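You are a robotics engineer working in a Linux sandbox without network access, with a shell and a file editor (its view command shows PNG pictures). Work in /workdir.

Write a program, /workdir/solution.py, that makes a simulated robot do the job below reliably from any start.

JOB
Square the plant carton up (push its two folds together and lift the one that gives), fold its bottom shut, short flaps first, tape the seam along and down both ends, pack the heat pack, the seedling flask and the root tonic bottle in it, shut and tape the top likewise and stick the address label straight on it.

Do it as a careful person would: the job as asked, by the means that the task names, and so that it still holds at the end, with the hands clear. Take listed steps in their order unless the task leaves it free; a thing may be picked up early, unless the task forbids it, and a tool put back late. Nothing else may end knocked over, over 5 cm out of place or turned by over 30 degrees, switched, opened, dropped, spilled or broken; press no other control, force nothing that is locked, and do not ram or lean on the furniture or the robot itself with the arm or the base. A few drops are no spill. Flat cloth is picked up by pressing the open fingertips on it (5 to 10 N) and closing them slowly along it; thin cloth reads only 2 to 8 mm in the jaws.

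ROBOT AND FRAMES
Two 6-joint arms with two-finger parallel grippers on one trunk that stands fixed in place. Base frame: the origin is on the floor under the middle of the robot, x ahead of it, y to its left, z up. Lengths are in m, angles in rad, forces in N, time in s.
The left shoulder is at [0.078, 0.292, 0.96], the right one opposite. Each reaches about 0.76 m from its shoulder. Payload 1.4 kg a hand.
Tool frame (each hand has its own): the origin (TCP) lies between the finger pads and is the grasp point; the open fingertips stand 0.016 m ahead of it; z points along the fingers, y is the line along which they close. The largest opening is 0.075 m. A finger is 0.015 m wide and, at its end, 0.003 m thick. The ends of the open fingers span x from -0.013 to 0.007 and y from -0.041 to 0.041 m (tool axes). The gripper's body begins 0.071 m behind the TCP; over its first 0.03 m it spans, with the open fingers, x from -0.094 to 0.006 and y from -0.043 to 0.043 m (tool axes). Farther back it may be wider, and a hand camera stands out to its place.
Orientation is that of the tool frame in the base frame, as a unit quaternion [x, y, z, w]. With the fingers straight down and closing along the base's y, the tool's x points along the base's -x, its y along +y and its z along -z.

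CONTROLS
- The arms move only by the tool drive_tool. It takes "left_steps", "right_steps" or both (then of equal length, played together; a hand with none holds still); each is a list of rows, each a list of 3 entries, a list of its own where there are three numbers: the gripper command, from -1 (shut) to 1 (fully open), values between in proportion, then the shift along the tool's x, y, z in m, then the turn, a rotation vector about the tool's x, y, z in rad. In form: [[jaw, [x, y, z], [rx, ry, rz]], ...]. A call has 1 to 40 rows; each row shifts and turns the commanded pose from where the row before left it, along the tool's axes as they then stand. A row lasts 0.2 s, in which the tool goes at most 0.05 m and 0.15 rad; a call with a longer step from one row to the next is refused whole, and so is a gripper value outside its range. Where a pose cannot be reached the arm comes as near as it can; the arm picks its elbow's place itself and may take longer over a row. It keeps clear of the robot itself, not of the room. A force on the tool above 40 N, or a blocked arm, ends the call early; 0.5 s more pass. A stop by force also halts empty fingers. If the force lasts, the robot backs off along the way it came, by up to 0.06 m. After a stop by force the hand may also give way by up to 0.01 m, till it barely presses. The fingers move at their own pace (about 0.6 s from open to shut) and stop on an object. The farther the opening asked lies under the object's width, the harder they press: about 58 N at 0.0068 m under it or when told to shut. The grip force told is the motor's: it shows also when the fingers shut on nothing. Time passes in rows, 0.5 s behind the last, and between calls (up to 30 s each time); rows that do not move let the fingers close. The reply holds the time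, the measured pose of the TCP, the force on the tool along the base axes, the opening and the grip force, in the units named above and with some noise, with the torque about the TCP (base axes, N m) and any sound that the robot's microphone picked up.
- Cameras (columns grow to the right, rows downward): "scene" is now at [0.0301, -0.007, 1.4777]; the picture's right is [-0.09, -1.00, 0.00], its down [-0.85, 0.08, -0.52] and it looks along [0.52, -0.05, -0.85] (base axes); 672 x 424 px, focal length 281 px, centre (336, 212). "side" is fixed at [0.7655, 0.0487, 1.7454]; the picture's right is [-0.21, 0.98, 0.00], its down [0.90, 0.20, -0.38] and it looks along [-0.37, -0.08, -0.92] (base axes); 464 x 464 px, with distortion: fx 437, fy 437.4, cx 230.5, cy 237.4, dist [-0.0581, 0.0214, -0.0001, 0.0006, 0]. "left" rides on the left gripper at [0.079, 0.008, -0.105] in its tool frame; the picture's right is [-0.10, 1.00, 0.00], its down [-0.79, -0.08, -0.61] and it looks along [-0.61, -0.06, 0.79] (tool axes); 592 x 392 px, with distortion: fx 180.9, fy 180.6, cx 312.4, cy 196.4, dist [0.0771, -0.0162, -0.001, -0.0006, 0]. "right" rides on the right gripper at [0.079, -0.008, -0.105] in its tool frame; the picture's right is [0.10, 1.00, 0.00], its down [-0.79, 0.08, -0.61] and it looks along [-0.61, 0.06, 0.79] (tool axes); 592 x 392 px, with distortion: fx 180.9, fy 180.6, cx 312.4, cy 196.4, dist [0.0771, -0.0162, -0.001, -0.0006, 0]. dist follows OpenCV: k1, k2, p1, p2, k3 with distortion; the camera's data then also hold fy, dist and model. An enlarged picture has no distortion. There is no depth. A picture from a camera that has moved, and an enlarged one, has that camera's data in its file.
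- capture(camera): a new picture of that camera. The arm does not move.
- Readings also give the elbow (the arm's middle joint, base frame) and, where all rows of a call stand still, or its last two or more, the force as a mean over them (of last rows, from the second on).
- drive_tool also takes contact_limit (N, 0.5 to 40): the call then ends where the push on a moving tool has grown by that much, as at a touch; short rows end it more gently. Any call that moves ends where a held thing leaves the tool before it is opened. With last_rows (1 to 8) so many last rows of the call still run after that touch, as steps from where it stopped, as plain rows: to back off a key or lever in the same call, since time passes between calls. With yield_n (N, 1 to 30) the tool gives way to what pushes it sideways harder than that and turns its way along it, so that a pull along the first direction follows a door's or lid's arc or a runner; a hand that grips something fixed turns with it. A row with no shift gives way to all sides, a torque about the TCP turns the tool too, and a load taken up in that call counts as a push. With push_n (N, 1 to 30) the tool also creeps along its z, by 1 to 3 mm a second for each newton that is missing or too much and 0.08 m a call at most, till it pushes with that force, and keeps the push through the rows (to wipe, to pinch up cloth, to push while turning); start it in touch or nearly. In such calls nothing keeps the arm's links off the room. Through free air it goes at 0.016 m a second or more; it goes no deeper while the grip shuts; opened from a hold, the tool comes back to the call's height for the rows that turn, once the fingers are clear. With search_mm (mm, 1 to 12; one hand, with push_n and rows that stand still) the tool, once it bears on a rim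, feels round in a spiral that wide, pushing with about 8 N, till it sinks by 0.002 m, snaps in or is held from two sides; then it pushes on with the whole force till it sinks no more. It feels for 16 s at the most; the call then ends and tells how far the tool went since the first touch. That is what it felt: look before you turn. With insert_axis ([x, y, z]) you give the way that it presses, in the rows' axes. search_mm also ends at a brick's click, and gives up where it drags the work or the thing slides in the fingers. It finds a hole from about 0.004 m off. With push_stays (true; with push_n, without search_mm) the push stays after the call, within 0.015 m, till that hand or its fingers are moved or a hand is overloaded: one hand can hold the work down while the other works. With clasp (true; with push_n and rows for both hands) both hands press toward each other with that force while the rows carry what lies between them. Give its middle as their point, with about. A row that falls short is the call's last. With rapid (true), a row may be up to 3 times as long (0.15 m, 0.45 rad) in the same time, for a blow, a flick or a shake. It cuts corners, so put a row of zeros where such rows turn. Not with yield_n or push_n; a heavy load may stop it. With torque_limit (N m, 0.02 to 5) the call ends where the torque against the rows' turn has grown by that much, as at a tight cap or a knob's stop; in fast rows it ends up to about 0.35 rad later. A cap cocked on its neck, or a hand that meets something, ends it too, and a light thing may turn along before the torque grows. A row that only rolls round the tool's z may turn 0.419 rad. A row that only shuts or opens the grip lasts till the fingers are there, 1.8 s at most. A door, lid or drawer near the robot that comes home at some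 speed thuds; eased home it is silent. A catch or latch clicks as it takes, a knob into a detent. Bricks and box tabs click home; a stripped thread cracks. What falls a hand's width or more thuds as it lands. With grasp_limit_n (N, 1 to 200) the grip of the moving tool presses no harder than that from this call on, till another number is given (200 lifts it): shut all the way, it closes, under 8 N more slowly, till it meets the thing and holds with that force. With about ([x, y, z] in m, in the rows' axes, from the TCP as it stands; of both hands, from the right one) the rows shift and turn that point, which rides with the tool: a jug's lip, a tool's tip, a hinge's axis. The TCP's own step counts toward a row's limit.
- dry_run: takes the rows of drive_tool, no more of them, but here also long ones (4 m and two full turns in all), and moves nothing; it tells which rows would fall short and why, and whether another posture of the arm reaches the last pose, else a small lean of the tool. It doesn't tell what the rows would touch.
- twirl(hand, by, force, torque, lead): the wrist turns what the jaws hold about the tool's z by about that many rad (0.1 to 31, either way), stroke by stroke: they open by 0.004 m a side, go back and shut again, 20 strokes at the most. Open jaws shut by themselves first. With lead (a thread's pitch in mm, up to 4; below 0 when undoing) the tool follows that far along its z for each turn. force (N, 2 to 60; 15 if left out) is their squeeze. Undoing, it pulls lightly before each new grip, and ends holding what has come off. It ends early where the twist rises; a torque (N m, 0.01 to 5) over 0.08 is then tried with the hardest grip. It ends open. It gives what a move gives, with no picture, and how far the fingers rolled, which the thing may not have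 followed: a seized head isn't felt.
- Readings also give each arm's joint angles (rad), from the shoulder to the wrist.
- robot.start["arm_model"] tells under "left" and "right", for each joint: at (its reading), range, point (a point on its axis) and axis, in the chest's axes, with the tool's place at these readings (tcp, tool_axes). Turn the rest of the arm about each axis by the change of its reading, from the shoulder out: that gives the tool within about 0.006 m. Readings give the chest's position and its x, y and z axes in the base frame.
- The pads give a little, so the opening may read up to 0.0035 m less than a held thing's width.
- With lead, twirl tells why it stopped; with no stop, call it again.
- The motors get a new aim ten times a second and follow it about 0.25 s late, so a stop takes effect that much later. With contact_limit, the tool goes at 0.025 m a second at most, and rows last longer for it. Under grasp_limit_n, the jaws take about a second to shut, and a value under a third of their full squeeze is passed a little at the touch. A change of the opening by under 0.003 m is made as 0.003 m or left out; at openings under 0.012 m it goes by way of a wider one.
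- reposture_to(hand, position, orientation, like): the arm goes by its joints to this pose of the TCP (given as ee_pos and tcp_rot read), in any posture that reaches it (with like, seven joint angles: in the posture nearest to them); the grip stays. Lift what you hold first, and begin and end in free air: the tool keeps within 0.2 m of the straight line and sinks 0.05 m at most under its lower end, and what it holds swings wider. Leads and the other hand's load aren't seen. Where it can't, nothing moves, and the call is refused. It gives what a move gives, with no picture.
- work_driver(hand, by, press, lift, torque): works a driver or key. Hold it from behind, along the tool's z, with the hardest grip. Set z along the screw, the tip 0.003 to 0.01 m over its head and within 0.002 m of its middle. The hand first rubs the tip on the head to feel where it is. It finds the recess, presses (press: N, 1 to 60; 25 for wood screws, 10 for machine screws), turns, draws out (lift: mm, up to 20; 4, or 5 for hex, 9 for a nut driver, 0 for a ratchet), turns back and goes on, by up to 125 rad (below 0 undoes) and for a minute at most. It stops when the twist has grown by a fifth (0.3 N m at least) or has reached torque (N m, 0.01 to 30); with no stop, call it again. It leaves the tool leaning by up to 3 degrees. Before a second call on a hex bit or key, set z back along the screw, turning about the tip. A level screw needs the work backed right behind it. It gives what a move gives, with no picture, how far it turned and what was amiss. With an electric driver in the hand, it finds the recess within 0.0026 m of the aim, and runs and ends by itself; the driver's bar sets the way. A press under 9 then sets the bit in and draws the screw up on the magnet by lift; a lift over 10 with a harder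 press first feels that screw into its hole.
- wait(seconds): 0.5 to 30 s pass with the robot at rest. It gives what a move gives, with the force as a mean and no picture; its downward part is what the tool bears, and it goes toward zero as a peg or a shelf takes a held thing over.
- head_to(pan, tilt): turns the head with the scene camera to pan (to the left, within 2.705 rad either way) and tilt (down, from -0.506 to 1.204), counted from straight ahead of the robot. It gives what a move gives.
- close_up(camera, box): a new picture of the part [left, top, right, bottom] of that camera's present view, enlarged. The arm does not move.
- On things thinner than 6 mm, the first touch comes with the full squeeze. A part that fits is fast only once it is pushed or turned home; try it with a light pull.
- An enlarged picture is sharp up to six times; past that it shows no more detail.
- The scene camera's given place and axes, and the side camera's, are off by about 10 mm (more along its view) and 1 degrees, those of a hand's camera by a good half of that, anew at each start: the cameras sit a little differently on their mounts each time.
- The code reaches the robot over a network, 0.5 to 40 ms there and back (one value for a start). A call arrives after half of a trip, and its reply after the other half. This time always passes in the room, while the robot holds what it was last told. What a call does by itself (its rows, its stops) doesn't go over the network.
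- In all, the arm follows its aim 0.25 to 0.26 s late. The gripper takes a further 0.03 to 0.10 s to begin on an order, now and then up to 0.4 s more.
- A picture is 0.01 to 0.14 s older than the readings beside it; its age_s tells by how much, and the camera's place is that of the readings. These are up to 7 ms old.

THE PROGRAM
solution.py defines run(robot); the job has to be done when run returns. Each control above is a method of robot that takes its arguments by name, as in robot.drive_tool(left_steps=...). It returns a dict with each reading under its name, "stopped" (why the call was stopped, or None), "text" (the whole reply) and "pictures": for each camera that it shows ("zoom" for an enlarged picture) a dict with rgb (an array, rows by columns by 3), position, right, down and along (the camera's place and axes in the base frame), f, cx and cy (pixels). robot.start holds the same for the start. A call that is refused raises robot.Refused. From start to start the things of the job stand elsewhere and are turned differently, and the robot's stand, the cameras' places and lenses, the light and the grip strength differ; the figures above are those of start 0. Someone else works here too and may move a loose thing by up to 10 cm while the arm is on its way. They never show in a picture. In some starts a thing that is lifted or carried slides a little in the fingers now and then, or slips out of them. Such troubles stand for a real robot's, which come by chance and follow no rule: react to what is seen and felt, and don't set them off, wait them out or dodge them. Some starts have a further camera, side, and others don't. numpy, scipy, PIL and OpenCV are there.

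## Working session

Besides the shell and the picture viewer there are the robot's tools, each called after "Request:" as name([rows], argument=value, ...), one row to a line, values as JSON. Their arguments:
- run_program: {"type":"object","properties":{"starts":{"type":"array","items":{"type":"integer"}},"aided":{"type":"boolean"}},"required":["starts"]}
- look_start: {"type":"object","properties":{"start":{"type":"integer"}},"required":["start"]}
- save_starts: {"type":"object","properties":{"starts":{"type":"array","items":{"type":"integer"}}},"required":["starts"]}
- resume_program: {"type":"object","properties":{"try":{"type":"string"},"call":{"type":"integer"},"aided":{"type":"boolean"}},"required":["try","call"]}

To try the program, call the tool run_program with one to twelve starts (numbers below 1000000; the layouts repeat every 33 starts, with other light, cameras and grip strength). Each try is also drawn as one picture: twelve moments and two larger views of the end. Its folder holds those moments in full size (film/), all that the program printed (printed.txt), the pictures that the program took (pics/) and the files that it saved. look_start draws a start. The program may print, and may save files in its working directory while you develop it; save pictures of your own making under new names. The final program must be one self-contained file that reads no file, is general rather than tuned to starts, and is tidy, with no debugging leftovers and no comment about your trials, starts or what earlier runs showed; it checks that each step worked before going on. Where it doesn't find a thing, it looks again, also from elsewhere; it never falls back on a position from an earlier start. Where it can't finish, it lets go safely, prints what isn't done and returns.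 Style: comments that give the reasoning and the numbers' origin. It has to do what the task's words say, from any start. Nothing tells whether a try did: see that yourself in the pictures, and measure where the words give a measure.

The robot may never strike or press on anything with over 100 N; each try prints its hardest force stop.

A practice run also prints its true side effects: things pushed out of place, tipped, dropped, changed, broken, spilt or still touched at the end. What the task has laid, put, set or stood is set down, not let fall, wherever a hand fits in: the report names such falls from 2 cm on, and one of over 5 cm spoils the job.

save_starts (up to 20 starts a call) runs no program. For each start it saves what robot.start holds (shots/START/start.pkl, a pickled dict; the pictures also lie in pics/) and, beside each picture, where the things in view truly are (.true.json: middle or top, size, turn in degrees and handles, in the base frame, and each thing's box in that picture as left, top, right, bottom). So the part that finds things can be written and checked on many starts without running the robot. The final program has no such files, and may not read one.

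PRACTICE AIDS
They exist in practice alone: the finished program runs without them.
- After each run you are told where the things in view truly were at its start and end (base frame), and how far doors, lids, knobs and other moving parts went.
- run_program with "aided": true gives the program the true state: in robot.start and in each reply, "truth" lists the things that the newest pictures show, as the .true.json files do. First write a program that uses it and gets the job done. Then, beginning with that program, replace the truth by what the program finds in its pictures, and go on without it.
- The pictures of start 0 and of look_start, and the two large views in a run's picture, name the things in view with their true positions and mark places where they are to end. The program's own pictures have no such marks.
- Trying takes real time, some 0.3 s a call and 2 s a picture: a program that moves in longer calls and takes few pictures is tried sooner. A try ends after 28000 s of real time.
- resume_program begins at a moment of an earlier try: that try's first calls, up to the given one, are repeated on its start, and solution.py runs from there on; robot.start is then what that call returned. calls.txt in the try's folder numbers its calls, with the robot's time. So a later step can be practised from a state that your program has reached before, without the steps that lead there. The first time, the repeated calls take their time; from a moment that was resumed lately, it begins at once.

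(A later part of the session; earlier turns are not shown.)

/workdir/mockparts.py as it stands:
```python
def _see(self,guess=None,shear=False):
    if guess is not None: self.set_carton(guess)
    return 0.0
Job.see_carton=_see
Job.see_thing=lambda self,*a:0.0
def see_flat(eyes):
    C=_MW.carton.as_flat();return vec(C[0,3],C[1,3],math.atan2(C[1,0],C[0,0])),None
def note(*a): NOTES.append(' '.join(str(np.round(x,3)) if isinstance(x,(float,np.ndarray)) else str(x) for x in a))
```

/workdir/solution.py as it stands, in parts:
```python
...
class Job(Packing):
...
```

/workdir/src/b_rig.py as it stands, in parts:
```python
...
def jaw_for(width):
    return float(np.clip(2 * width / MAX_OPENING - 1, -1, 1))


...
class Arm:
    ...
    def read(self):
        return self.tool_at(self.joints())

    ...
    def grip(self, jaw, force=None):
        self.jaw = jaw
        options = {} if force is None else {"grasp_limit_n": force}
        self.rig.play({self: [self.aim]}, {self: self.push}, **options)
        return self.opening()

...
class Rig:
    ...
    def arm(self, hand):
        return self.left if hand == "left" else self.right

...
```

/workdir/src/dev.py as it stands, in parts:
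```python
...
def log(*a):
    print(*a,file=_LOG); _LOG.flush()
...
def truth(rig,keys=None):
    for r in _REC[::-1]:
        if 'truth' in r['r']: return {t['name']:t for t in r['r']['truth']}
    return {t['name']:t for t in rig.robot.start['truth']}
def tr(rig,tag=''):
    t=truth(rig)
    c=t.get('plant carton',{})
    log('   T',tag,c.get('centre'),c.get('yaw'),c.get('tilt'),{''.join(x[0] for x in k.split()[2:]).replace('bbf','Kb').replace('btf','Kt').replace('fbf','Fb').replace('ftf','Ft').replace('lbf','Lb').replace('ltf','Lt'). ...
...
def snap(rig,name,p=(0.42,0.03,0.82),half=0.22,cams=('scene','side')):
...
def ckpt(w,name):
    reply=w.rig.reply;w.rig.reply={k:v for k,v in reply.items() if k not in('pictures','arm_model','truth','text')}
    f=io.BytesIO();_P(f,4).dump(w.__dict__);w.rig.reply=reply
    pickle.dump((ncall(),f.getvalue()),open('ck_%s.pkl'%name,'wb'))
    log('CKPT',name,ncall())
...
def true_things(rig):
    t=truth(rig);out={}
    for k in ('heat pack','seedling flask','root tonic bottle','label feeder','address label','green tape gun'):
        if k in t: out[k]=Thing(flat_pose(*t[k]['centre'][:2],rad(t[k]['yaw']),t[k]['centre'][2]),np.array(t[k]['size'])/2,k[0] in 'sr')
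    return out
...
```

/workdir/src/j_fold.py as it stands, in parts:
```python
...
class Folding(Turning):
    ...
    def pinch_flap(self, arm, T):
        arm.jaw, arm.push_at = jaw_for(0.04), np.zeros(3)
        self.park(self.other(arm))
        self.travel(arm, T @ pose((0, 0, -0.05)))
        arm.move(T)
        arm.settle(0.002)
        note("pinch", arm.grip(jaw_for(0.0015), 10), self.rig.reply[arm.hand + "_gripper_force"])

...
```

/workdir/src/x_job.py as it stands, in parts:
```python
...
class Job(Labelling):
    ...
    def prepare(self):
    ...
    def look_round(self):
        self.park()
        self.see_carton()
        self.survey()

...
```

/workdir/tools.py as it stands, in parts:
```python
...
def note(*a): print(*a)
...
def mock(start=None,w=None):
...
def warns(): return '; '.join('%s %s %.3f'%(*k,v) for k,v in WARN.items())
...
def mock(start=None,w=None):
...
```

```bash
cd /workdir && cat src/l_pack.py src/m_label.py; sed -n '1,60p' src/f_things.py; sed -n '1,/^def layout/p' tools.py | cut -c1-260
```

```text
# -------------------------------------------------------------------- packing
# Hand and camera together are 0.2 m long, and the carton 0.22 m. To reach its floor with the heat pack, the hand
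# goes in lengthwise. Flask and bottle are tall enough for the camera to stay outside, over a long flap; they stand
# at mid-length, where the short flaps pass them by as they are creased.

ITEM_GRIP = 12          # N
PACKING_HEADING = rad(-37)      # of the carton's length: straight away from the left shoulder


def item_grip(name, slope, back, depth):
    """In the item's frame: the fingertips this far back from its middle and under its top."""
    return tip_pose(vec(-back, 0, HALF[name][2] - depth), pointing(0, rad(slope), math.pi), TIP_MIDDLE)


# For each item: the grip, the width in the jaws, and the item's place in a frame on the carton's floor.
PACKING = {"heat pack": (item_grip("heat pack", 72, 0.02, 0.015), 0.05, pose((0.058, -0.02, 0.018), rot(EX, rad(-8)))),
           "flask": (item_grip("flask", 93, 0, 0.016), 0.053, pose((-0.002, 0.038, 0.040), rot(UP, rad(-90)))),
           "bottle": (item_grip("bottle", 90, 0, 0.013), 0.023, pose((-0.011, -0.04, 0.043), rot(UP, rad(90))))}


class Packing(Taping):
    """The left hand puts the items in from above; those that stand too far off for that are fetched nearer first."""

    def floor(self):
        return shifted(level_frame(self.carton, 1), (TABLE + BOARD - self.carton.T[2, 3]) * UP)

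    def room_at(self, arm, T, opening=MAX_OPENING):
        """The room at T and on the way up from it. The fingers alone may come close to the table."""
        if arm.margin(T) < 0.04:
            return -1.0
        body = self.balls(arm, T, opening)[len(self.held[arm.hand]) + FINGER_BALLS:]
        return min((body[:, 2] - body[:, 3]).min() - TABLE,
                   *(self.gap(arm, P, ("table", "arm"), opening) for P in (T, self.above(arm, T, 0.03), self.above(arm, T, 0.06))))

    def above(self, arm, T, height):
        return lean_in(arm, shifted(T, height * UP))

    def plan_take(self, name, grips, skews=(0,)):
        """The room, the tool's pose and the grip for taking this item; of equal ones, the first grip."""
        arm, I, best = self.rig.left, self.things[name].T, (-1.0, None, None)
        turns = np.arange(0, 360, 12) if self.things[name].is_round else np.add.outer(skews, (0, 180)).ravel()
        for grip in grips:
            for turn in np.radians(turns):
                T = I @ pose(R=rot(UP, turn)) @ grip
                P = lean_in(arm, T)
                tilt = apart(P, T)[1]
                if tilt < rad(7):
                    best = max(best, (min(self.room_at(arm, P), 0.008) + 0.001 * min(arm.margin(P), 0.5) - 0.01 * tilt, P, grip), key=lambda b: b[0])
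            if best[0] > 0.008:
                break
        return best

    def take(self, name, T, grip, width):
        arm, held = self.rig.left, inv(self.places[name]) @ T
        arm.jaw, arm.push_at = OPEN, TIP_MIDDLE
        T = self.reach_for(name, arm, lambda: (self.above(arm, self.places[name] @ held, 0.08), self.places[name] @ held))
        arm.move(self.above(arm, T, 0.03))
        arm.settle(0.002)
        arm.move(T, step=0.012)
        arm.settle()
        note("take", name, arm.grip(SHUT, ITEM_GRIP), width)
        self.lifted(name)
        self.held["left"] = placed_balls(inv(grip), shape_of(name, pose()).shell())
        arm.move(self.above(arm, T, 0.03), self.above(arm, T, 0.06), step=0.015)

    def set_down(self, name, I, grip, width, height):
        """Lower the item from this height to its place I, let go of it with little play, and rise again."""
        arm = self.rig.left
        way = [lean_in(arm, shifted(I @ grip, h * UP), I[:3, 3] + h * UP) for h in np.linspace(height, 0, 7)]
        self.travel(arm, way[0])
        arm.move(way[1])
        arm.settle(0.002)
        if DEBUG: DEBUG("over")
        arm.move(*way[2:], step=0.012)
        arm.settle(0.002, 2)
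        arm.move_by(-0.002 * UP)
        if DEBUG: DEBUG("in")
        arm.grip(jaw_for(width + 0.009))
        self.held["left"] = np.zeros((0, 4))
        arm.move(*way[-2::-1], step=0.02)
        self.put(name, flat_pose(*I[:2, 3], math.atan2(I[1, 0], I[0, 0]), FRAME_Z[name]))

    def fetch(self, name):
        """Stand the item on a free spot near enough for the packing grip."""
        arm, is_round = self.rig.left, self.things[name].is_round
        grips = [item_grip(name, slope, back, depth) for slope in (70, 60, 50, 42, 35)
                 for back, depth in (((0, 0.03), (0, 0.042)) if is_round else ((0.02, 0.016), (0, 0.016), (-0.02, 0.016)))]
        room, T, grip = self.plan_take(name, grips, (0, -12, 12))
        note("fetch", name, room)
        if room < 0.002:
            raise Failed("the %s cannot be reached" % name)
        others = [t for other, t in self.things.items() if other != name]
        spots = [pose((BASE_X + r * math.cos(a), BASE_Y + r * math.sin(a), TABLE + HALF[name][2]), rot(UP, a))
                 for r in (0.42, 0.39, 0.45, 0.36) for a in np.radians(np.arange(-20, 36, 5))]
        spots = [I for I in spots if I[0, 3] > self.table_edge + 0.06]
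        I = max(spots, key=lambda I: min(0.03, clearance(placed_balls(I, shape_of(name, pose()).shell()), others) - 0.01,
                                         *(clearance(body_balls("left", I @ g, MAX_OPENING), others) for g in (grip, PACKING[name][0]))))
        width = 2 * HALF[name][1]
        self.take(name, T, grip, width)
        self.set_down(name, I, grip, width, 0.06)

    def pack(self, name):
        grip, width, place = PACKING[name]
        room, T, _ = self.plan_take(name, [grip])
        note("pack", name, room)
        if room < 0.004:
            self.fetch(name)
            if DEBUG: DEBUG("fetched")
            room, T, _ = self.plan_take(name, [grip])
            note("pack", name, room)
        self.take(name, T, grip, width)
        self.set_down(name, self.floor() @ place, grip, width, 0.21)
        self.lifted(name)


# ------------------------------------------------------------------ the label
# It overhangs its feeder by 0.024 m, sticks at a touch, and bends across its length in thirds. The leaflet shows
# it at mid-length of one long flap, which it all but fills.

LABEL_BEND, LABEL_HELD = 0.038, 0.013       # from its free end to the first bend, and to the fingertips
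LABEL_PLACE = pose((0, 0.036, 0))           # in the seam's frame


def label_grip(slope, skew, roll):
    """In the label's frame: the tool that holds its end bent up by slope, the fingers askew by skew."""
    bend = pose((LABEL_BEND - HALF["label"][0], 0, 0), rot(EY, slope))
    return bend @ tip_pose(vec(LABEL_HELD - LABEL_BEND, 0, 0), pointing(skew, 0, roll), TIP_MIDDLE)


def laying_way(skew, roll):
    """In the label's final frame: its far end touches first, and the hand tips up as it sinks, to keep off the carton."""
    steep = math.asin(0.47 / math.cos(skew))
    return [tip_pose(vec(-0.04 - 0.004 * s, 0, z), rot(EY, rad(10) + s * (steep - rad(10))) @ pointing(skew, 0, roll), TIP_MIDDLE)
            for s, z in ((0, 0.06), (0, 0.04), (0.35, 0.025), (0.75, 0.014), (1, 0.011))]


class Labelling(Packing):
    """The right hand takes the label by its free end, lays it on, and presses it down."""

    def label_way(self, slope, skew, roll):
        """To look from, to come in level with the jaws round the label's end, and to hold it."""
        L, grip = self.places["label"], label_grip(slope, skew, roll)
        level = tip_pose(vec(LABEL_HELD - 0.003 - HALF["label"][0], 0, 0.002), grip[:3, :3], TIP_MIDDLE)
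        return [L @ T for T in (shifted(level, (-0.03, 0, 0.025)), shifted(level, (-0.03, 0, 0)), level, grip)]

    def plan_label(self, goal):
        arm, best = self.rig.right, (-1.0, None)
        for hold in [np.radians((slope, skew, roll)) for skew in (0, 15, -15, 30, -30) for slope in (25, 35, 15, 45, 5, 55) for roll in (90, -90)]:
            room = min(*(self.gap(arm, T, ("arm", "label"), 0.03) for T in self.label_way(*hold)),
                       *(self.gap(arm, goal @ T, ("arm", "label", "carton"), 0.0) for T in laying_way(*hold[1:])))
            best = max(best, (min(room, 0.008), hold), key=lambda b: b[0])
            if room >= 0.008:
                break
        note("label plan", best[0], np.degrees(best[1]))
        return best[1]

    def stick_label(self):
        arm, goal = self.rig.right, seam_frame(self.carton) @ LABEL_PLACE
        arm.jaw, arm.push_at = jaw_for(0.03), TIP_MIDDLE
        self.reach_for("label", arm, lambda: self.label_way(*self.plan_label(goal))[::3])
        hold = self.plan_label(goal)
        way, back = self.label_way(*hold), -self.places["label"][:3, 0]
        self.travel(arm, way[0])
        arm.move(way[1])
        arm.settle()
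        self.lifted("label")
        arm.move(way[2], step=0.008)
        arm.jaw = jaw_for(0.012)
        arm.move(way[3], step=0.005)
        arm.grip(SHUT, 10)
        arm.move(shifted(way[3], 0.01 * UP + 0.015 * back), shifted(way[3], 0.1 * UP + 0.04 * back), step=0.008)
        self.held["right"] = placed_balls(inv(label_grip(*hold) @ pose()), np.array([(x, y, -0.3 * (x + 0.02), 0.01) for x in (0, 0.055) for y in (-0.03, 0.03)]))
        way = [goal @ T for T in laying_way(*hold[1:])]
        self.travel(arm, shifted(way[0], 0.03 * UP))
        arm.move(way[0])
        arm.settle()
        if DEBUG: DEBUG("hover")
        arm.move(*way[1:], step=0.005)
        arm.grip(jaw_for(0.008))
        self.held["right"] = np.zeros((0, 4))
        back = -goal[:3, 0]
        arm.move(shifted(way[-1], 0.03 * back), step=0.005)
        arm.move_by(0.03 * back + 0.04 * UP)

    def press_label(self):
        """Dab it down all over; a stroke would drag the light carton along."""
        arm, goal = self.rig.right, seam_frame(self.carton) @ LABEL_PLACE
        for opening in (0.0, 0.046):
            arm.jaw, arm.push_at = jaw_for(opening), FINGER_EDGE
            spots = [goal @ hold_pose(x, 0, 55) for x in np.linspace(0.048, -0.048, 6)]
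            self.travel(arm, shifted(spots[0], 0.025 * UP))
            self.rig.play({arm: [shifted(T, z * UP) for T in spots for z in (0.015, 0.004, 0, 0, 0, 0.004, 0.015)]},
                          {arm: [-force * UP for _ in spots for force in (0, 0, 4, 7, 7, 2, 0)]})
        arm.move_by(0.03 * UP)


# ------------------------------------------------------------ the other things
# Each is known by a few parts of one colour, given in its own frame; sizes and colours were measured in
# enlarged pictures. The gun's frame lies in its handle: x toward the roller, y toward the side of the roll.

HALF = {"heat pack": (0.045, 0.025, 0.011), "flask": (0.0265, 0.0265, 0.0395), "bottle": (0.019, 0.019, 0.041),
        "label": (0.057, 0.038, 0.0005)}
ITEMS = ("flask", "bottle", "heat pack")
ROLL = vec(0.130, 0.027, 0)
FRAME_Z = {"gun": TABLE + 0.029, "label": TABLE + 0.075, **{name: TABLE + HALF[name][2] for name in ITEMS}}
FEEDER = Thing(pose((0.026, 0, -0.0375)), (0.059, 0.06, 0.0375))        # in the label's frame, whose -x end overhangs


def disc(middle, radius, half_height):
    return Thing(pose(middle), (radius, radius, half_height), True)


# (colour, shape, whether its outline is sharp enough to measure by)
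PARTS = {"heat pack": [("orange", Thing(pose(), HALF["heat pack"]), True)],
         "flask": [("white", disc((0, 0, 0.0345), 0.0258, 0.005), True)],
         "bottle": [("dark", disc((0, 0, 0.0345), 0.0115, 0.0065), True), ("brown", disc((0, 0, 0.0125), 0.019, 0.0045), True)],
         "gun": [("green", Thing(pose((0.003, 0, 0)), (0.0635, 0.0103, 0.0165)), True),
                 ("green", disc(ROLL + 0.025 * UP, 0.037, 0.0), True), ("tape", disc(ROLL, 0.054, 0.025), False)],
         "label": [("white", Thing(pose(), HALF["label"]), True), ("dark", FEEDER, False)]}
YAWS = {"heat pack": np.arange(0, 180, 7.5), "flask": [0], "bottle": [0], "gun": np.arange(-75, 76, 3), "label": np.arange(-75, 76, 5)}


def shape_of(name, T):
    """A box or cylinder round the whole thing."""
    if name == "gun":
        return Thing(T @ pose((0.0945, 0.018, 0)), (0.154, 0.063, 0.029))
    return Thing(T, HALF[name], name in ("flask", "bottle"))


def ramp(value, off, on):
    return np.clip((value - off) / (on - off), 0, 1)


def colour_maps(view, grid):
    """How well each pixel fits each colour, with the work top, as seen at these points, for a grey of value 1."""
    rgb = blur(view.rgb.astype(np.float32), 0.7) + 1
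    seen = view.sample(rgb, grid).reshape(-1, 3)
    seen = seen[seen.min(1) > 0.72 * seen.max(1) + 0.5]
    if len(seen) < 30:
        seen = rgb.reshape(-1, 3)
    rgb = rgb / np.median(seen[seen[:, 1] >= 0.55 * np.percentile(seen[:, 1], 70)], 0)
    h, s, v = cv2.split(cv2.cvtColor(rgb, cv2.COLOR_RGB2HSV))
    return {"orange": ramp(h, 29.5, 26.5) * ramp(s, 0.5, 0.7) * ramp(v, 0.35, 0.5),
            "white": ramp(rgb.min(2), 0.95, 1.35),
            "dark": ramp(v, 0.8, 0.55) * ramp(s * v, 0.16, 0.08),
            "brown": ramp(h, 34, 27) * ramp(s * v, 0.07, 0.14) * ramp(v, 0.95, 0.7),
            "green": ramp(np.abs(h - 140), 45, 25) * ramp(s, 0.1, 0.22),
            "tape": ramp(np.abs(h - 29), 12, 7) * ramp(s, 0.5, 0.6)}


def likely_places(view, maps, name, region, yaws, count, cell=0.003, rim=0.009):
    """Places (x, y, turn) at which the parts show their colours and the rims round them do not, the best first."""
    n = math.ceil((max(np.linalg.norm(part.T[:2, 3]) + np.linalg.norm(part.half) for _, part, _ in PARTS[name]) + rim) / cell)
    kernel = plan_grid(-n * cell, (n + 0.5) * cell, -n * cell, (n + 0.5) * cell, 0.0, cell)
import json,glob,pickle,os,sys
for _f in ("/tmp/a.png","/tmp/b.png"):
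    if os.path.exists(_f): os.remove(_f)
for f in sorted(glob.glob('/workdir/src/[a-d]_*.py'))+sorted(glob.glob('/workdir/src/[e-y]_*.py')): exec(compile(open(f).read(),f,'exec'))
np.set_printoptions(precision=4,suppress=True,linewidth=170)
def lastrun(k=1): return sorted(glob.glob('/workdir/runs/*'),key=lambda s:int(s.split('/')[-1].split('_')[0]))[-k]
def rundir(n): return glob.glob('/workdir/runs/%03d_*'%n)[0]
def loadpic(f):
    d=json.load(open(f[:-4]+'.json')); d['rgb']=cv2.imread(f)[:,:,::-1].copy(); return d
def save(im,f='/tmp/a.png'): cv2.imwrite(f,im[:,:,::-1] if im.ndim==3 else im)
def ortho(v,x0,x1,y0,y1,z,res=0.0005,grid=0.05):
    xs=np.arange(x1,x0,-res);ys=np.arange(y1,y0,-res)
    P=np.stack(np.broadcast_arrays(xs[:,None],ys[None,:],z),-1)
    im=v.sample(v.rgb,P)
    if grid:
        for x in np.arange(math.ceil(x0/grid)*grid,x1,grid):
            r=int(round((x1-x)/res));cv2.line(im,(0,r),(im.shape[1],r),(0,255,255),1) if 0 else im.__setitem__((slice(r,r+1),slice(None,None,6)),(0,255,255));cv2.putText(im,'%.2f'%x,(0,r-2),0,0.4,(255,255,0),1)
        for y in np.arange(math.ceil(y0/grid)*grid,y1,grid):
            c=int(round((y1-y)/res));im[::6,c:c+1]=(0,255,255);cv2.putText(im,'%.2f'%y,(c+2,12),0,0.4,(255,255,0),1)
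    return im
def note(*a): print(*a)
def rundir(n,start=None): return glob.glob('/workdir/runs/%03d_start%s'%(n,'*' if start is None else start))[0]
def recpics(R):
    """records of a run with their pictures attached"""
    rec=pickle.load(open(R+'/rec.pkl','rb'));fs=sorted((f for f in glob.glob(R+'/pics/*.png') if not os.path.basename(f).startswith('000')),key=lambda f:int(os.path.basename(f).split('_')[0]))
    rs=[r for r in rec if r['pics']];fs=fs[len(fs)-len(rs):]
    for r,f in zip(rs,fs): r['file']=f
    return rs
def mpose(r,h): return pose(r['last'][h+'_ee_pos'],Rotation.from_quat(r['last'][h+'_tcp_rot']).as_matrix())
def truth0(start):
    th={}
    for f in glob.glob(f'/workdir/shots/{start}/pics/*.true.json'):
        for t in json.load(open(f))['things']: th[t['name']]=t
    return th
def true_flat(start):
    t=truth0(start)['plant carton inside'];yaw=rad(t['yaw']+90)
    return vec(*apply(flat_pose(*t['top'][:2],yaw),(0.0495,-0.075,0))[:2],yaw)

class _W: pass
def loadck(n,name,start=None):
    import io
    N0,b=pickle.load(open(rundir(n,start)+'/ck_%s.pkl'%name,'rb'));w=Job.__new__(Job) if 'Job' in globals() else _W()
    class U(pickle.Unpickler):
        def persistent_load(self,k): return None if k in('robot','img') else globals()[k[2:]]
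    w.__dict__.update(U(io.BytesIO(b)).load());return w
def recview(w,r):
    """calibrated View of a recorded picture"""
    w.rig.reply=r['last'];return w.eyes.placed(r['args']['camera'],loadpic(r['file']))
def planeview(v,M,a0,a1,b0,b1,z,res=0.00025,grid=0.01,lab=2):
    a=np.arange(a0,a1,res);b=np.arange(b0,b1,res)
    P=np.stack(np.broadcast_arrays(a[None,:],b[:,None],z),-1)
    im=v.sample(v.rgb,apply(M,P));k=int(round(grid/res))
    for i in range(0,len(a),k):
        im[::4,i]=(0,255,255)
        if i%(k*lab)==0: cv2.putText(im,'%d'%round(a[i]*1000),(i,10),0,0.35,(255,255,0))
    for i in range(0,len(b),k):
        im[i,::4]=(0,255,255)
        if i%(k*lab)==0: cv2.putText(im,'%d'%round(b[i]*1000),(0,i),0,0.35,(255,255,0))
    return im
def things0(start):
    t=truth0(start);out={}
    for k in ('heat pack','seedling flask','root tonic bottle','label feeder','address label','green tape gun'):
        if k in t: out[k]=Thing(flat_pose(*t[k]['centre'][:2],rad(t[k]['yaw']),t[k]['centre'][2]),np.array(t[k]['size'])/2,k[0] in 'sr')
    return out
def job0(start):
    w=Job.__new__(Job);names={'heat pack':'heat pack','seedling flask':'flask','root tonic bottle':'bottle','label feeder':'feeder','address label':'label','green tape gun':'gun'}
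    w.things={names[k]:t for k,t in things0(start).items()}
    l=w.things['label'];w.things['feeder']=Thing(pose(l.T[:3,3]*(1,1,0)+(0,0,0.7775),l.T[:3,:3])@pose((0,0.026,0)),(0.06,0.059,0.0375))
    return w
def offline(n,name,start=None):
    w=loadck(n,name,start);return w,w.rig.left,w.rig.right

import traceback
WARN={};NOTES=[]
def _warn(kind,v):
    fn=[f for f in traceback.extract_stack() if '/src/' in f.filename and '/b_rig' not in f.filename and '/g_job' not in f.filename]
    k=(fn[-1].name+':%d'%fn[-1].lineno if fn else '?',kind);WARN[k]=min(WARN.get(k,9),v)
def _setreply(rig):
    for a in rig.arms:
        T=fk(a.hand,a.solve(a.aim)[0]);rig.reply[a.hand+'_ee_pos']=T[:3,3];rig.reply[a.hand+'_tcp_rot']=Rotation.from_matrix(T[:3,:3]).as_quat()
        rig.reply[a.hand+'_opening']=max((a.jaw+1)/2*MAX_OPENING,getattr(a,'holds',0));rig.reply[a.hand+'_contact_force']=[0,0,0]
def _mockplay(self,paths,pushes=None,**o):
    w=self.job;n=max(len(p) for p in paths.values())
    for i in range(n):
        for a,p in paths.items():
            f=(pushes or {}).get(a);f=np.zeros(3) if f is None else np.asarray(f,float)
            a.push=f[i] if f.ndim==2 else a.push+(f-a.push)/(n-i)
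            a.told=a.command(p[min(i,len(p)-1)],a.push)
        T={a:body_balls(a.hand,a.told,(a.jaw+1)/2*MAX_OPENING) for a in self.arms};g=balls_gap(*T.values())
        if g<0.03: _warn('told arms',g)
        for a in paths:
            if own_gap(T[a])<0.01: _warn(a.hand+' told own',own_gap(T[a]))
            if ik(a.hand,a.told)[1]<0.01: _warn(a.hand+' told margin',ik(a.hand,a.told)[1])
            if apart(a.told,a.aim)[0]>0.12: _warn(a.hand+' told far',-apart(a.told,a.aim)[0])
        _setreply(self);B={a:w.balls(a) for a in self.arms}
        g=balls_gap(*B.values())
        if g<-0.004: _warn('arms',g)
        for a in paths:
            if a.margin(a.aim)<0.03: _warn(a.hand+' margin',a.margin(a.aim))
            if own_gap(B[a])<0.02: _warn(a.hand+' own',own_gap(B[a]))
            for k,t in w.things.items():
                if k!='carton' and t.gap(B[a])<0.003: _warn(a.hand+' '+k,t.gap(B[a]))
    self.rows+=n+3
    return None
def mock(start=None,w=None):
    Rig.play=_mockplay;Rig.call=lambda *a,**k:None
    if w is None:
        w=job0(start);things=w.things;rig=Rig.__new__(Rig);rig.reply={}
        for h in HANDS: rig.reply.update({h+'_ee_pos':PARK[h][:3,3],h+'_tcp_rot':Rotation.from_matrix(PARK[h][:3,:3]).as_quat(),h+'_opening':0.075})
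        rig.left,rig.right=rig.arms=[Arm(rig,h) for h in HANDS];w.rig=rig;w.eyes=None;Room.__init__(w,rig);w.things=things
        w.set_carton(lying(flat_pose(*true_flat(start)),FLAT_ANGLE))
    w.rig.job=w;w.rig.rows=0
    def see(guess=None,shear=False):
        if guess is not None: w.set_carton(guess)
        return 0.0
    w.see_carton=see
    def sf(eyes):
        C=w.carton.as_flat();return vec(C[0,3],C[1,3],math.atan2(C[1,0],C[0,0])),None
    globals()['see_flat']=sf;globals()['note']=lambda *a:NOTES.append(' '.join(str(np.round(x,3)) if isinstance(x,(float,np.ndarray)) else str(x) for x in a));NOTES.clear()
    WARN.clear();return w
def warns(): return '; '.join('%s %s %.3f'%(*k,v) for k,v in WARN.items())
def why(w,arm,way,cartons,op):
    names=['joint','own','table']+[k for k in w.things if k!='carton'];out=[]
    depth=(TIP-hand_balls(op)[:,2])/0.07
    for T,c in zip(way,cartons):
        g=w.gaps(arm,T,('arm','carton'),op);cg=c.gaps(w.balls(arm,T,op)[len(w.held[arm.hand]):]);cg[:len(depth)]=np.where(depth>0.2,cg[:len(depth)]/np.clip(depth,0.2,1),1)
        q=arm.solve(T)[0];m=np.minimum(q-Q_LOW,Q_HIGH-q);n=names[g.argmin()]
        if n=='joint': n='q%d'%(m.argmin()+1) if m.min()/8<g.min()+1e-4 else 'reach'
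        out.append('%s %.0f'%((n,g.min()*1000) if g.min()<cg.min() else ('c%d'%cg.argmin(),cg.min()*1000)))
    return ' | '.join(out)
def views(n,start):
    out={}
    for tag,d,t,h,T in pickle.load(open(rundir(n,start)+'/views.pkl','rb')):
        v=View.__new__(View);v.__dict__.update(d);v.truth=t;v.hiding=h;v.tools=T;out[tag]=v
    return out
def tile(ims,cols,W,f='/tmp/a.png'):
    ims=[cv2.resize(i if i.ndim==3 else np.dstack([i]*3),(W,W*i.shape[0]//i.shape[1]),interpolation=cv2.INTER_AREA) for i in ims];H=max(i.shape[0] for i in ims)
    ims=[np.pad(i,((0,H-i.shape[0]),(0,0),(0,0))) for i in ims];ims+=[ims[0]*0]*(-len(ims)%cols)
    save(np.vstack([np.hstack(ims[i:i+cols]) for i in range(0,len(ims),cols)]),f)
def layout(start):
```

```bash
cd /workdir && sed -n '60,200p' src/f_things.py; grep -n "^def \|^class \|    def \|^[A-Z_]* =" src/c_see.py src/e_cal.py; cat src/dev.py; cat mk
```

```text
    kernel = plan_grid(-n * cell, (n + 0.5) * cell, -n * cell, (n + 0.5) * cell, 0.0, cell)
    grid = plan_grid(*(np.asarray(region) + n * cell * vec(-1, 1, -1, 1)), FRAME_Z[name], cell)
    sight = grid.mean((0, 1)) - view.T[:3, 3]
    scores = np.zeros((len(yaws), len(grid) - 2 * n, grid.shape[1] - 2 * n), np.float32)
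    for colour, part, _ in PARTS[name]:
        plan = view.sample(maps[colour], grid + part.T[2, 3] * UP)
        slant = vec(-1, 0, 1)[:, None, None, None] * sight * part.half[2] / abs(sight[2])     # its sides show too
        for score, yaw in zip(scores, yaws):
            p = np.abs((kernel + slant) @ rot(UP, yaw) - part.T[:3, 3])[..., :2]
            out = (np.linalg.norm(p, axis=3) - part.half[0] if part.is_round else (p - part.half[:2]).max(3)).min(0)
            inside = np.clip(0.5 - out / cell, 0, 1)
            ring = np.clip(0.5 - (out - rim) / cell, 0, 1) - inside
            score += cv2.filter2D(plan, -1, inside / inside.sum() - ring / ring.sum())[n:-n, n:-n]
    best, score, grid, places = scores.argmax(0), scores.max(0), grid[n:-n, n:-n, :2], []
    for _ in range(count):
        at = np.unravel_index(np.argmax(score), score.shape)
        places.append(vec(*grid[at], yaws[best[at]]))
        score[np.linalg.norm(grid - grid[at], axis=2) < 0.012] = -9
    return places


def silhouette(view, T, part):
    """Points along the outline that this convex part shows, with their tangents and inward directions."""
    if part.is_round:
        points = [(math.cos(a), math.sin(a), z) for a in np.arange(20) * math.pi / 10 for z in (-1, 1)]
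    else:
        points = [(a, b, z) for a in (-1, 1) for b in (-1, 1) for z in (-1, 1)]
    points = apply(part.T, np.array(points) * part.half)
    ring = points[cv2.convexHull(view.project(apply(T, points)).astype(np.float32), returnPoints=False).ravel()]
    return along_edges([(a, b, unit(part.T[:3, 3] - (a + b) / 2)) for a, b in zip(ring, np.roll(ring, 1, 0))
                        if np.linalg.norm(a - b) > 0.002], 0.003)


def fit_parts(view, maps, parts, placed, spread):
    """Adjust x, with this spread, until the parts at placed(x) fit the picture.

    Returns the pose and the share of the outline that the picture bears out.
    """
    x = np.zeros(len(spread))
    for reach in (0.006, 0.003, 0.0015):
        T, seen = placed(x), []
        scale = view.f[0] / np.linalg.norm(T[:3, 3] - view.T[:3, 3])
        for colour, part, sharp in parts:
            if sharp:
                points, tangents, inward = silhouette(view, T, part)
                ok, found, normal = find_edges(view, blur(maps[colour], 0.7), apply(T, points), tangents @ T[:3, :3].T,
                                               inward @ T[:3, :3].T, max(1.5, reach * scale), 0.2)
                seen.append((points, found, normal, ok))
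        points, found, normal, ok = map(np.concatenate, zip(*seen))
        x = robust_fit(lambda x: np.sum((view.project(apply(placed(x), points)) - found) * normal, 1)[ok],
                       x, spread, scale=max(0.5, reach * scale / 3))
    return placed(x), ok.mean()


def find_thing(view, name, region, yaws=None):
    """The pose of this thing within the region (x from, to, y from, to), and the share of its outline seen."""
    maps, fits = colour_maps(view, plan_grid(*(np.asarray(region) + vec(-1, 1, -1, 1) * 0.03), TABLE, 0.005)), []
    for place in likely_places(view, maps, name, region, np.radians(YAWS[name] if yaws is None else yaws), 3):
        fits.append(fit_parts(view, maps, PARTS[name], lambda x: flat_pose(*(place + x), FRAME_Z[name]), (0.01, 0.01, 0.15)))
    return max(fits, key=lambda fit: fit[1] + 0.1 * (fit is fits[0]))


def find_table(view):
    """The x of the work top's front edge, where the dark floor ends, and the y at which the wooden bench adjoins it."""
    rgb, grid = np.log(blur(view.rgb.astype(np.float32), 0.7) + 2), plan_grid(0.20, 0.46, -0.5, 0.25, TABLE, 0.004)
    light = view.sample(rgb[..., 2], grid)
    edge = grid[1 + np.argmax(np.median(light[2:] - light[:-2], 1)), 0, 0]
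    grid = plan_grid(edge - 0.08, edge + 0.6, 0.25, 0.72, TABLE, 0.004)
    wood = view.sample(rgb[..., 0] - rgb[..., 2], grid)
    return edge, grid[0, 3 + np.argmax(np.median(wood[:, 6:] - wood[:, :-6], 0)), 1]
src/c_see.py:4:TABLE = 0.74            # height of the work top in the base frame
src/c_see.py:7:class View:
src/c_see.py:10:    def __init__(self, picture, T=None):
src/c_see.py:21:    def project(self, points, T=None):
src/c_see.py:33:    def rays(self, pixels):
src/c_see.py:39:    def on_plane(self, pixels, z):
src/c_see.py:43:    def sample(self, image, points):
src/c_see.py:48:    def box_round(self, points, margin=0.1):
src/c_see.py:55:def blur(image, sigma):
src/c_see.py:59:def hsv_of(rgb):
src/c_see.py:70:def warmth(rgb):
src/c_see.py:76:def along_edges(edges, spacing=0.008):
src/c_see.py:88:def find_edges(view, image, points, tangents, inward, reach, least, usable=None):
src/c_see.py:115:def robust_fit(residual, x, sigma, rounds=3, scale=0.7):
src/c_see.py:128:def nudged(T, x):
src/c_see.py:133:def flat_pose(x, y, yaw, z=TABLE):
src/c_see.py:142:FLAT_HALF = ((HEIGHT + 2 * FLAP) / 2, (LENGTH + WIDTH) / 2)
src/c_see.py:143:FLAT_TOP = 0.0125
src/c_see.py:146:def flat_edges():
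src/c_see.py:162:def card_mask(view):
src/c_see.py:167:def plan_grid(x0, x1, y0, y1, z, cell):
src/c_see.py:172:def find_rectangle(mask, grid, half, yaws, rim):
src/c_see.py:189:def find_flat(view):
src/c_see.py:197:def fit_flat(view, guess):
src/e_cal.py:7:PARK = {h: fk(h, vec(SIDE[h] * 0.9, 0.1, 1.6, 1.2, 0, 0)) for h in HANDS}      # high and out at the sides
src/e_cal.py:8:HAND_CAMERA = vec(0.079, 0.0, -0.105)
src/e_cal.py:11:class Eyes:
src/e_cal.py:14:    def __init__(self, rig):
src/e_cal.py:20:    def placed(self, camera, picture):
src/e_cal.py:29:    def look(self, camera="scene"):
src/e_cal.py:36:    def lens(self, camera):
src/e_cal.py:45:    def close(self, points, camera="scene", margin=0.1):
src/e_cal.py:53:def corners(C, half, z0=0.0, z1=None):
src/e_cal.py:58:def calibration_poses(hand, C, count):
src/e_cal.py:78:def not_fingers(view):
src/e_cal.py:84:def sight_flat(view, C):
src/e_cal.py:91:    def score(x):
src/e_cal.py:109:def solve_offsets(sightings, guess, x):
src/e_cal.py:111:    def residuals(x):
src/e_cal.py:126:def see_flat(eyes):
src/e_cal.py:134:def calibrate(rig, eyes):

import pickle, sys, time as _time
np.set_printoptions(precision=4,suppress=True,linewidth=170)
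_LOG=open('log.txt','w')
_REC=[]
_N0=0
_STATE=None
def ncall(): return _N0+len(_REC)
def log(*a):
    print(*a,file=_LOG); _LOG.flush()
_call=Rig.call
def _c(self,name,**args):
    r=_call(self,name,**args)
    _REC.append(dict(n=ncall()+1,name=name,args=args,aim={a.hand:a.aim for a in self.arms},told={a.hand:a.told for a in self.arms},r={k:v for k,v in r.items() if k!='pictures'},last={k:v for k,v in self.reply.items() if k not in('pictures','arm_model','truth','text')},
        pics={c:{a:b for a,b in p.items() if a!='rgb'} for c,p in r['pictures'].items()}))
    if r['stopped'] or 'out of reach' in r['text']:
        log('  !! call',ncall(),name,r['stopped'],[l for l in r['text'].split('\n') if 'reach' in l])
    return r
Rig.call=_c
def st(tag,*arms,C=None,at=None):
    for a in arms or _W.rig.arms:
        M=a.read();p=apply(M,a.push_at if at is None else at)
        log('[%d]'%ncall(),tag,a.hand[0],'tip',(p if C is None else apply(inv(C),p)).round(4),'m-a',((M[:3,3]-a.aim[:3,3])*1000).round(0),'a%.1f'%math.degrees(apart(M,a.aim)[1]),'F',a.force(),'op %.4f'%a.opening())
def truth(rig,keys=None):
    for r in _REC[::-1]:
        if 'truth' in r['r']: return {t['name']:t for t in r['r']['truth']}
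    return {t['name']:t for t in rig.robot.start['truth']}
def tr(rig,tag=''):
    t=truth(rig)
    c=t.get('plant carton',{})
    log('   T',tag,c.get('centre'),c.get('yaw'),c.get('tilt'),{''.join(x[0] for x in k.split()[2:]).replace('bbf','Kb').replace('btf','Kt').replace('fbf','Fb').replace('ftf','Ft').replace('lbf','Lb').replace('ltf','Lt').replace('rbf','Rb').replace('rtf','Rt'):v['now'] for k,v in sorted(t.items()) if 'now' in v and 'plant carton' in k})
def dump():
    pickle.dump(_REC,open('rec.pkl','wb'))
def zoom_at(rig,cam,p,half,name=None):
    if cam not in _W.eyes.wide: _W.eyes.wide[cam]=View(rig.picture(cam))
    v=_W.eyes.wide[cam] if cam=='side' else _W.eyes.lens(cam)
    u=v.project(np.array(p));r=v.f[0]*half/apply(inv(v.T),p)[2];rx=r*v.size[0]/v.size[1]
    pic=rig.picture(cam,[max(0,u[0]-rx),max(0,u[1]-r),min(v.size[0],u[0]+rx),min(v.size[1],u[1]+r)])
    if name: cv2.imwrite(name+'.png',pic['rgb'][:,:,::-1])
    return pic
def snap(rig,name,p=(0.42,0.03,0.82),half=0.22,cams=('scene','side')):
    ims=[]
    for cam in cams:
        try:
            if cam in HANDS: im=rig.picture(cam)['rgb']
            else: im=zoom_at(rig,cam,p,half)['rgb']
        except Exception as e:
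            log('snap',cam,e); continue
        ims.append(cv2.resize(im,(im.shape[1]*424//im.shape[0],424),interpolation=cv2.INTER_AREA))
    im=np.hstack(ims)[:,:,::-1].copy()
    cv2.putText(im,name+' [%d]'%ncall(),(5,18),0,0.6,(0,255,255),2)
    cv2.imwrite('s_%03d_%s.png'%(ncall(),name),im)
def note(*a): log('[%d]'%ncall(),*a)
class W: pass
import io
class _P(pickle.Pickler):
    def persistent_id(self,o):
        if o is _W.rig.robot: return 'robot'
        if isinstance(o,type) and globals().get(o.__name__) is o and o.__name__ in _OWN: return 'c:'+o.__name__
        if isinstance(o,np.ndarray) and o.ndim==3 and o.dtype==np.uint8: return 'img'
def _load(b,robot):
    class U(pickle.Unpickler):
        def persistent_load(self,k): return robot if k=='robot' else None if k=='img' else globals()[k[2:]]
    return U(io.BytesIO(b)).load()
def ckpt(w,name):
    reply=w.rig.reply;w.rig.reply={k:v for k,v in reply.items() if k not in('pictures','arm_model','truth','text')}
    f=io.BytesIO();_P(f,4).dump(w.__dict__);w.rig.reply=reply
    pickle.dump((ncall(),f.getvalue()),open('ck_%s.pkl'%name,'wb'))
    log('CKPT',name,ncall())
_OWN=('Carton','Gun','Thing','Room','Rig','Arm','Eyes','View','Job')
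def run(robot):
    global _N0
    w=Job.__new__(Job) if 'Job' in globals() else W()
    if _STATE:
        _N0,b=pickle.loads(_STATE);w.__dict__.update(_load(b,robot))
        if 'left_ee_pos' in robot.start: w.rig.reply=robot.start
    elif 'Job' in globals(): w.__init__(robot)
    else:
        w.rig=Rig(robot); w.eyes=Eyes(w.rig)
    global _W; _W=w
    try: main(w)
    except Exception:
        import traceback; log(traceback.format_exc()); print('EXC',traceback.format_exc()[-200:])
    finally: dump()
def true_things(rig):
    t=truth(rig);out={}
    for k in ('heat pack','seedling flask','root tonic bottle','label feeder','address label','green tape gun'):
        if k in t: out[k]=Thing(flat_pose(*t[k]['centre'][:2],rad(t[k]['yaw']),t[k]['centre'][2]),np.array(t[k]['size'])/2,k[0] in 'sr')
    return out
def gaps(a,T,things={},op=None):
    b=body_balls(a.hand,T,a.opening() if op is None else op)
    return 'm%.2f own%.0f '%(a.margin(T),own_gap(b)*1000)+' '.join('%s %.0f'%(k.split()[-1],t.gap(b)*1000) for k,t in things.items() if t.gap(b)<0.03)+' z%.0f'%(((b[:,2]-b[:,3]).min()-TABLE)*1000)
def cheat(w,off=(0.006,0.003)):
    if not hasattr(w,'things'): Room.__init__(w,w.rig)
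    w.eyes.look()
    names={'heat pack':'heat pack','seedling flask':'flask','root tonic bottle':'bottle','label feeder':'feeder','address label':'label','green tape gun':'gun'}
    for k,t in true_things(w.rig).items():
        t.T[:2,3]+=off;w.things[names[k]]=t
    if 'label' in w.things:
        l=w.things['label'];w.things['feeder']=Thing(pose(l.T[:3,3]*(1,1,0)+(0,0,0.7775),l.T[:3,:3])@pose((0,0.026,0)),(0.06,0.059,0.0375))
    log({k:t.T[:3,3].round(3).tolist() for k,t in w.things.items()})
def gun_truth(w):
    w.rig.picture('scene');g=truth(w.rig)['green tape gun'];log('   G',g['centre'],g['yaw'],g['tilt'],g.get('handles'))
    return flat_pose(*(vec(*g['handles'][0][:2])+(0.006,0.003)),rad(g['yaw']),GUN_Z)
#!/usr/bin/env python3
# usage: mk exp/file.py [RUN ckpt]  -> dev solution.py (optionally with the state of a checkpoint)
import sys,glob,pickle,os
os.chdir('/workdir')
s=''.join(open(f).read() for f in sorted(glob.glob('src/[a-y]_*.py')))+open('src/dev.py').read()
if len(sys.argv)>2:
    d=glob.glob('runs/%03d_*'%int(sys.argv[2]))[0];b=open(d+'/ck_%s.pkl'%sys.argv[3],'rb').read()
    s+='_STATE=%r\n'%b; print('resume try',d,'call',pickle.loads(b)[0])
s+=open(sys.argv[1]).read()
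compile(s,'solution.py','exec');open('solution.py','w').write(s)
```

```bash
cd /workdir && python3 - <<'E'
import re
s=open('src/j_fold.py').read()
s=s.replace('''note("pinch", arm.grip(jaw_for(0.0015), 10), self.rig.reply[arm.hand + "_gripper_force"])''','''note("pinch", arm.grip(jaw_for(0.0015), 10))''')
open('src/j_fold.py','w').write(s)
s=open('tools.py').read()
i=s.index("def mock(start=None,w=None):");j=s.index("def warns()")
s=s[:i]+s[j:]
open('tools.py','w').write(s)
E
export OMP_NUM_THREADS=1; time ./mj -v 17 | cut -c1-330
```

```text
17 (45s, 4342 rows)
   square_up: pin_lower_layer:161 told arms 0.017; pin_lower_layer:161 right told far -0.156; pin_lower_layer:162 told arms 0.003; pin_lower_layer:164 told arms 0.001; pin_lower_layer:167 told arms 0.001; pin_lower_layer:169 told arms -0.006; pin_lower_layer:170 told arms 0.001; pin_lower_layer:173 told arms 0.010
        flat [ 0.473 -0.025  0.07 ] [ 0.515 -0.02   0.05 ]
        flat [ 0.515 -0.02   0.05 ] [ 0.515 -0.02   0.05 ]
        entered [-0.11   0.     0.009] slid [0. 0. 0.]
        pinned [-0.113 -0.     0.003]
        push 0.03 0 0.02
        overbend 131.0 0 0 0.003
   turn_bottom_up: go:81 left flask -0.007; go:81 left margin 0.027
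        carry 16 36 -0.004
        carry 1 1 0.0
        carry 30 11 -0.004
   shut_flaps: 
        pinch 2 left 39 0.012
        pinch 2 right 37 0.019
        crease (array([0.48, 0.  ]), 1.5707963267948966) 0.019
        pinch 0.002
        pinch 0 left 7 -0.161
        pinch 0 right 42 0.003
        crease (array([0.46, 0.01]), 1.0471975511965976) 0.003
        pinch 0 left 7 -0.153
        pinch 0 right 42 0.003
        crease (array([0.46, 0.01]), 0.9075712110370514) 0.003
        pinch 0 left 5 -0.164
        pinch 0 right 42 0.003
        crease (array([0.46, 0.01]), 1.1868238913561442) 0.003
        pinch 0 left 5 -0.164
        pinch 0 right 42 0.003
        crease (array([0.48, 0.01]), 1.0471975511965976) 0.003
        pinch 0 left 7 -0.156
        pinch 0 right 42 0.003
        crease (array([0.48, 0.01]), 0.9075712110370514) 0.003
        pinch 0 left 5 -0.164
        pinch 0 right 42 0.003
        crease (array([0.48, 0.01]), 1.1868238913561442) 0.003
        pinch 0 left 5 -0.178
        pinch 0 right 42 0.003
        crease (array([0.5 , 0.01]), 1.0471975511965976) 0.003
        pinch 0 left 7 -0.172
        pinch 0 right 42 0.003
        crease (array([0.5 , 0.01]), 0.9075712110370514) 0.003
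        pinch 0 left 5 -0.164
        pinch 0 right 42 0.003
        crease (array([0.5 , 0.01]), 1.1868238913561442) 0.003
        pinch 0.002
   tape_bottom: take_gun:51 left gun -0.014; take_gun:53 left gun -0.027; take_gun:55 left gun -0.027; steer:89 left told margin -0.034; steer:89 left margin -0.032
        gun 0.0
        gun 0.0
   turn_on_end: 
        carry 0 5 0.015
   turn_upright: 
        pinch 1 left 10 0.02
        pinch 1 right 0 0.019
        pinch 0.002
   pack_all: take:63 left heat pack -0.009; take:63 left flask -0.016; take:63 left bottle -0.016; take:66 left leaflet -0.001
        pack heat pack 0.002
        fetch heat pack 0.008
        take heat pack 0.0 0.05
        pack heat pack 0.008
        take heat pack 0.0 0.05
        pack flask 0.008
        take flask 0.0 0.053
        pack bottle -1.0
        fetch bottle 0.008
        take bottle 0.0 0.038
        pack bottle 0.008
        take bottle 0.0 0.023
   slide_back: 
        pinch 0 left 38 0.013
        pinch 0 right 10 -0.115
        pinch 2 left 0 0.02
        pinch 2 right 10 0.007
        pinch 0.002
   shut_flaps: leave_flap:77 right own 0.013
        pinch 0 left 42 0.019
        pinch 0 right 37 0.012
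        crease (array([0.48, 0.  ]), 1.5707963267948966) 0.019
        pinch 0.002
        pinch 2 left 5 -0.146
        pinch 2 right 42 0.018
        crease (array([0.46, 0.01]), 1.0471975511965976) 0.018
        pinch 0.002
   tape: take_gun:51 left gun -0.014; take_gun:53 left gun -0.027; take_gun:55 left gun -0.027
        gun 0.0
   return_gun: take_gun:51 left gun -0.014; take_gun:53 left gun -0.027; take_gun:55 left gun -0.027
        gun 0.0
   label: 
        label plan 0.008 [35.  0. 90.]
        label plan 0.008 [35.  0. 90.]
real	0m45.503s
user	0m41.157s
sys	0m4.210s
```

```bash
cd /workdir && export OMP_NUM_THREADS=1; (./mj > /tmp/mj_all.txt 2>&1 &) ; python3 - <<'E'
s=open('src/dev.py').read()
i=s.index('def true_things(rig)')
s=s[:i]+'''_NAMES={'heat pack':'heat pack','seedling flask':'flask','root tonic bottle':'bottle','address label':'label','green tape gun':'gun'}
def aided(w): return 'truth' in w.rig.robot.start or any('truth' in r['r'] for r in _REC)
def tt(w):
    if not aided(w): return
    t=truth(w.rig);tr(w.rig)
    log('   I',' '.join('%s %s y%.0f t%.0f;'%(n,np.round(t[k]['handles'][0] if n=='gun' else t[k]['centre'],3).tolist(),t[k]['yaw'],t[k].get('tilt',0)) for k,n in _NAMES.items() if k in t))
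'''
s=s.replace("_OWN=('Carton','Gun','Thing','Room','Rig','Arm','Eyes','View','Job')","_OWN=('Carton','Thing','Room','Rig','Arm','Eyes','View','Job')")
open('src/dev.py','w').write(s)
E
cat > exp/all.py <<'E'
def main(w):
    if not hasattr(w,'next'):
        w.prepare();w.next=0;tt(w);ckpt(w,'0')
    while w.next<len(Job.STEPS):
        log('=====',w.next,Job.STEPS[w.next])
        getattr(w,Job.STEPS[w.next])();w.look_round();w.next+=1
        tt(w);snap(w.rig,'after%d'%(w.next-1),(0.46,0.08,0.8),0.25,('scene',));ckpt(w,str(w.next))
E
./mk exp/all.py
```

```text
(no output)
```

Request:
run_program(starts=[17], aided=true)

```text
start 17: the program ran to its end; ended at 1215 s after 684 calls; force stops 0; side effects: none; picture: runs/084_start17/film.png
truly, at the start (base frame, m): plant carton middle [0.467, 0.049, 0.742], turned -86.0 degrees; heat pack middle [0.593, 0.217, 0.751], turned 60.0 degrees; plant carton inside top [0.418, 0.046, 0.818], turned -86.0 degrees; seedling flask middle [0.442, 0.234, 0.779], turned 173.0 degrees; root tonic bottle middle [0.711, 0.214, 0.781], turned 143.0 degrees; address label middle [0.585, -0.263, 0.815], turned -128.0 degrees; plant carton back bottom flap middle [0.383, -0.106, 0.751], turned to 0.0 degrees (shut 90.0, open 0.0); plant carton front bottom flap middle [0.374, 0.044, 0.742], turned to 0.0 degrees (shut 90.0, open 0.0); plant carton left bottom flap middle [0.375, 0.079, 0.748], turned to 0.0 degrees (shut 90.0, open 0.0); plant carton back wall middle [0.477, -0.1, 0.751], turned to 178.0 degrees (shut 90.0, open 0.0); plant carton left wall middle [0.465, 0.085, 0.748], turned to 2.0 degrees (shut 90.0, open 0.0); plant carton back top flap middle [0.57, -0.094, 0.751], turned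 to 0.0 degrees (shut 90.0, open 0.0); plant carton front top flap middle [0.561, 0.055, 0.742], turned to 0.0 degrees (shut 90.0, open 0.0); plant carton left top flap middle [0.555, 0.09, 0.748], turned to 0.0 degrees (shut 90.0, open 0.0); green tape gun middle [0.517, 0.37, 0.769], turned 1.0 degrees
truly, at the end (base frame, m): plant carton middle [0.483, -0.061, 0.797], turned -144.0 degrees; heat pack middle [0.383, -0.01, 0.758], turned -139.0 degrees; plant carton inside top [0.438, 0.0, 0.748], turned -144.0 degrees; seedling flask middle [0.463, -0.018, 0.783], turned -102.0 degrees; root tonic bottle middle [0.419, 0.046, 0.784], turned 32.0 degrees; address label middle [0.42, 0.03, 0.855], turned -54.0 degrees; pot deck middle [0.518, -0.595, 0.754], turned -2.0 degrees; parts block middle [0.408, -0.82, 0.748], turned -90.0 degrees; green tape gun middle [0.526, 0.372, 0.769], turned 2.0 degrees; level float middle [0.408, -0.863, 0.789], turned -90.0 degrees
truly, parts that move: plant carton back bottom flap turns from 90 (shut) to 0 (open) degrees: 0 at the start, -5.6 to 90.3 on the way, 90 at the end; plant carton front bottom flap turns from 90 (shut) to 0 (open) degrees: 0 at the start, -0.1 to 90.4 on the way, 90 at the end; plant carton left bottom flap turns from 90 (shut) to 0 (open) degrees: 0 at the start, 0 to 152.5 on the way, 89.7 at the end; plant carton back wall turns from 90 (shut) to 0 (open) degrees: 178 at the start, 45 to 178 on the way, 92.1 at the end; plant carton left wall turns from 90 (shut) to 0 (open) degrees: 2 at the start, 2 to 135 on the way, 87.9 at the end; plant carton back top flap turns from 90 (shut) to 0 (open) degrees: 0 at the start, -0.2 to 90.4 on the way, 90.3 at the end; plant carton front top flap turns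 from 90 (shut) to 0 (open) degrees: 0 at the start, -2.1 to 90.3 on the way, 90.3 at the end; plant carton left top flap turns from 90 (shut) to 0 (open) degrees: 0 at the start, -1.1 to 154.1 on the way, 90.5 at the end
EXC  look_round
    self.see_carton()
    ~~~~~~~~~~~~~~~^^
  File "solution.py", line 1365, in see_carton
    raise Failed("the carton is not to be seen")
<run_path>.Failed: the carton is not to be seen
```

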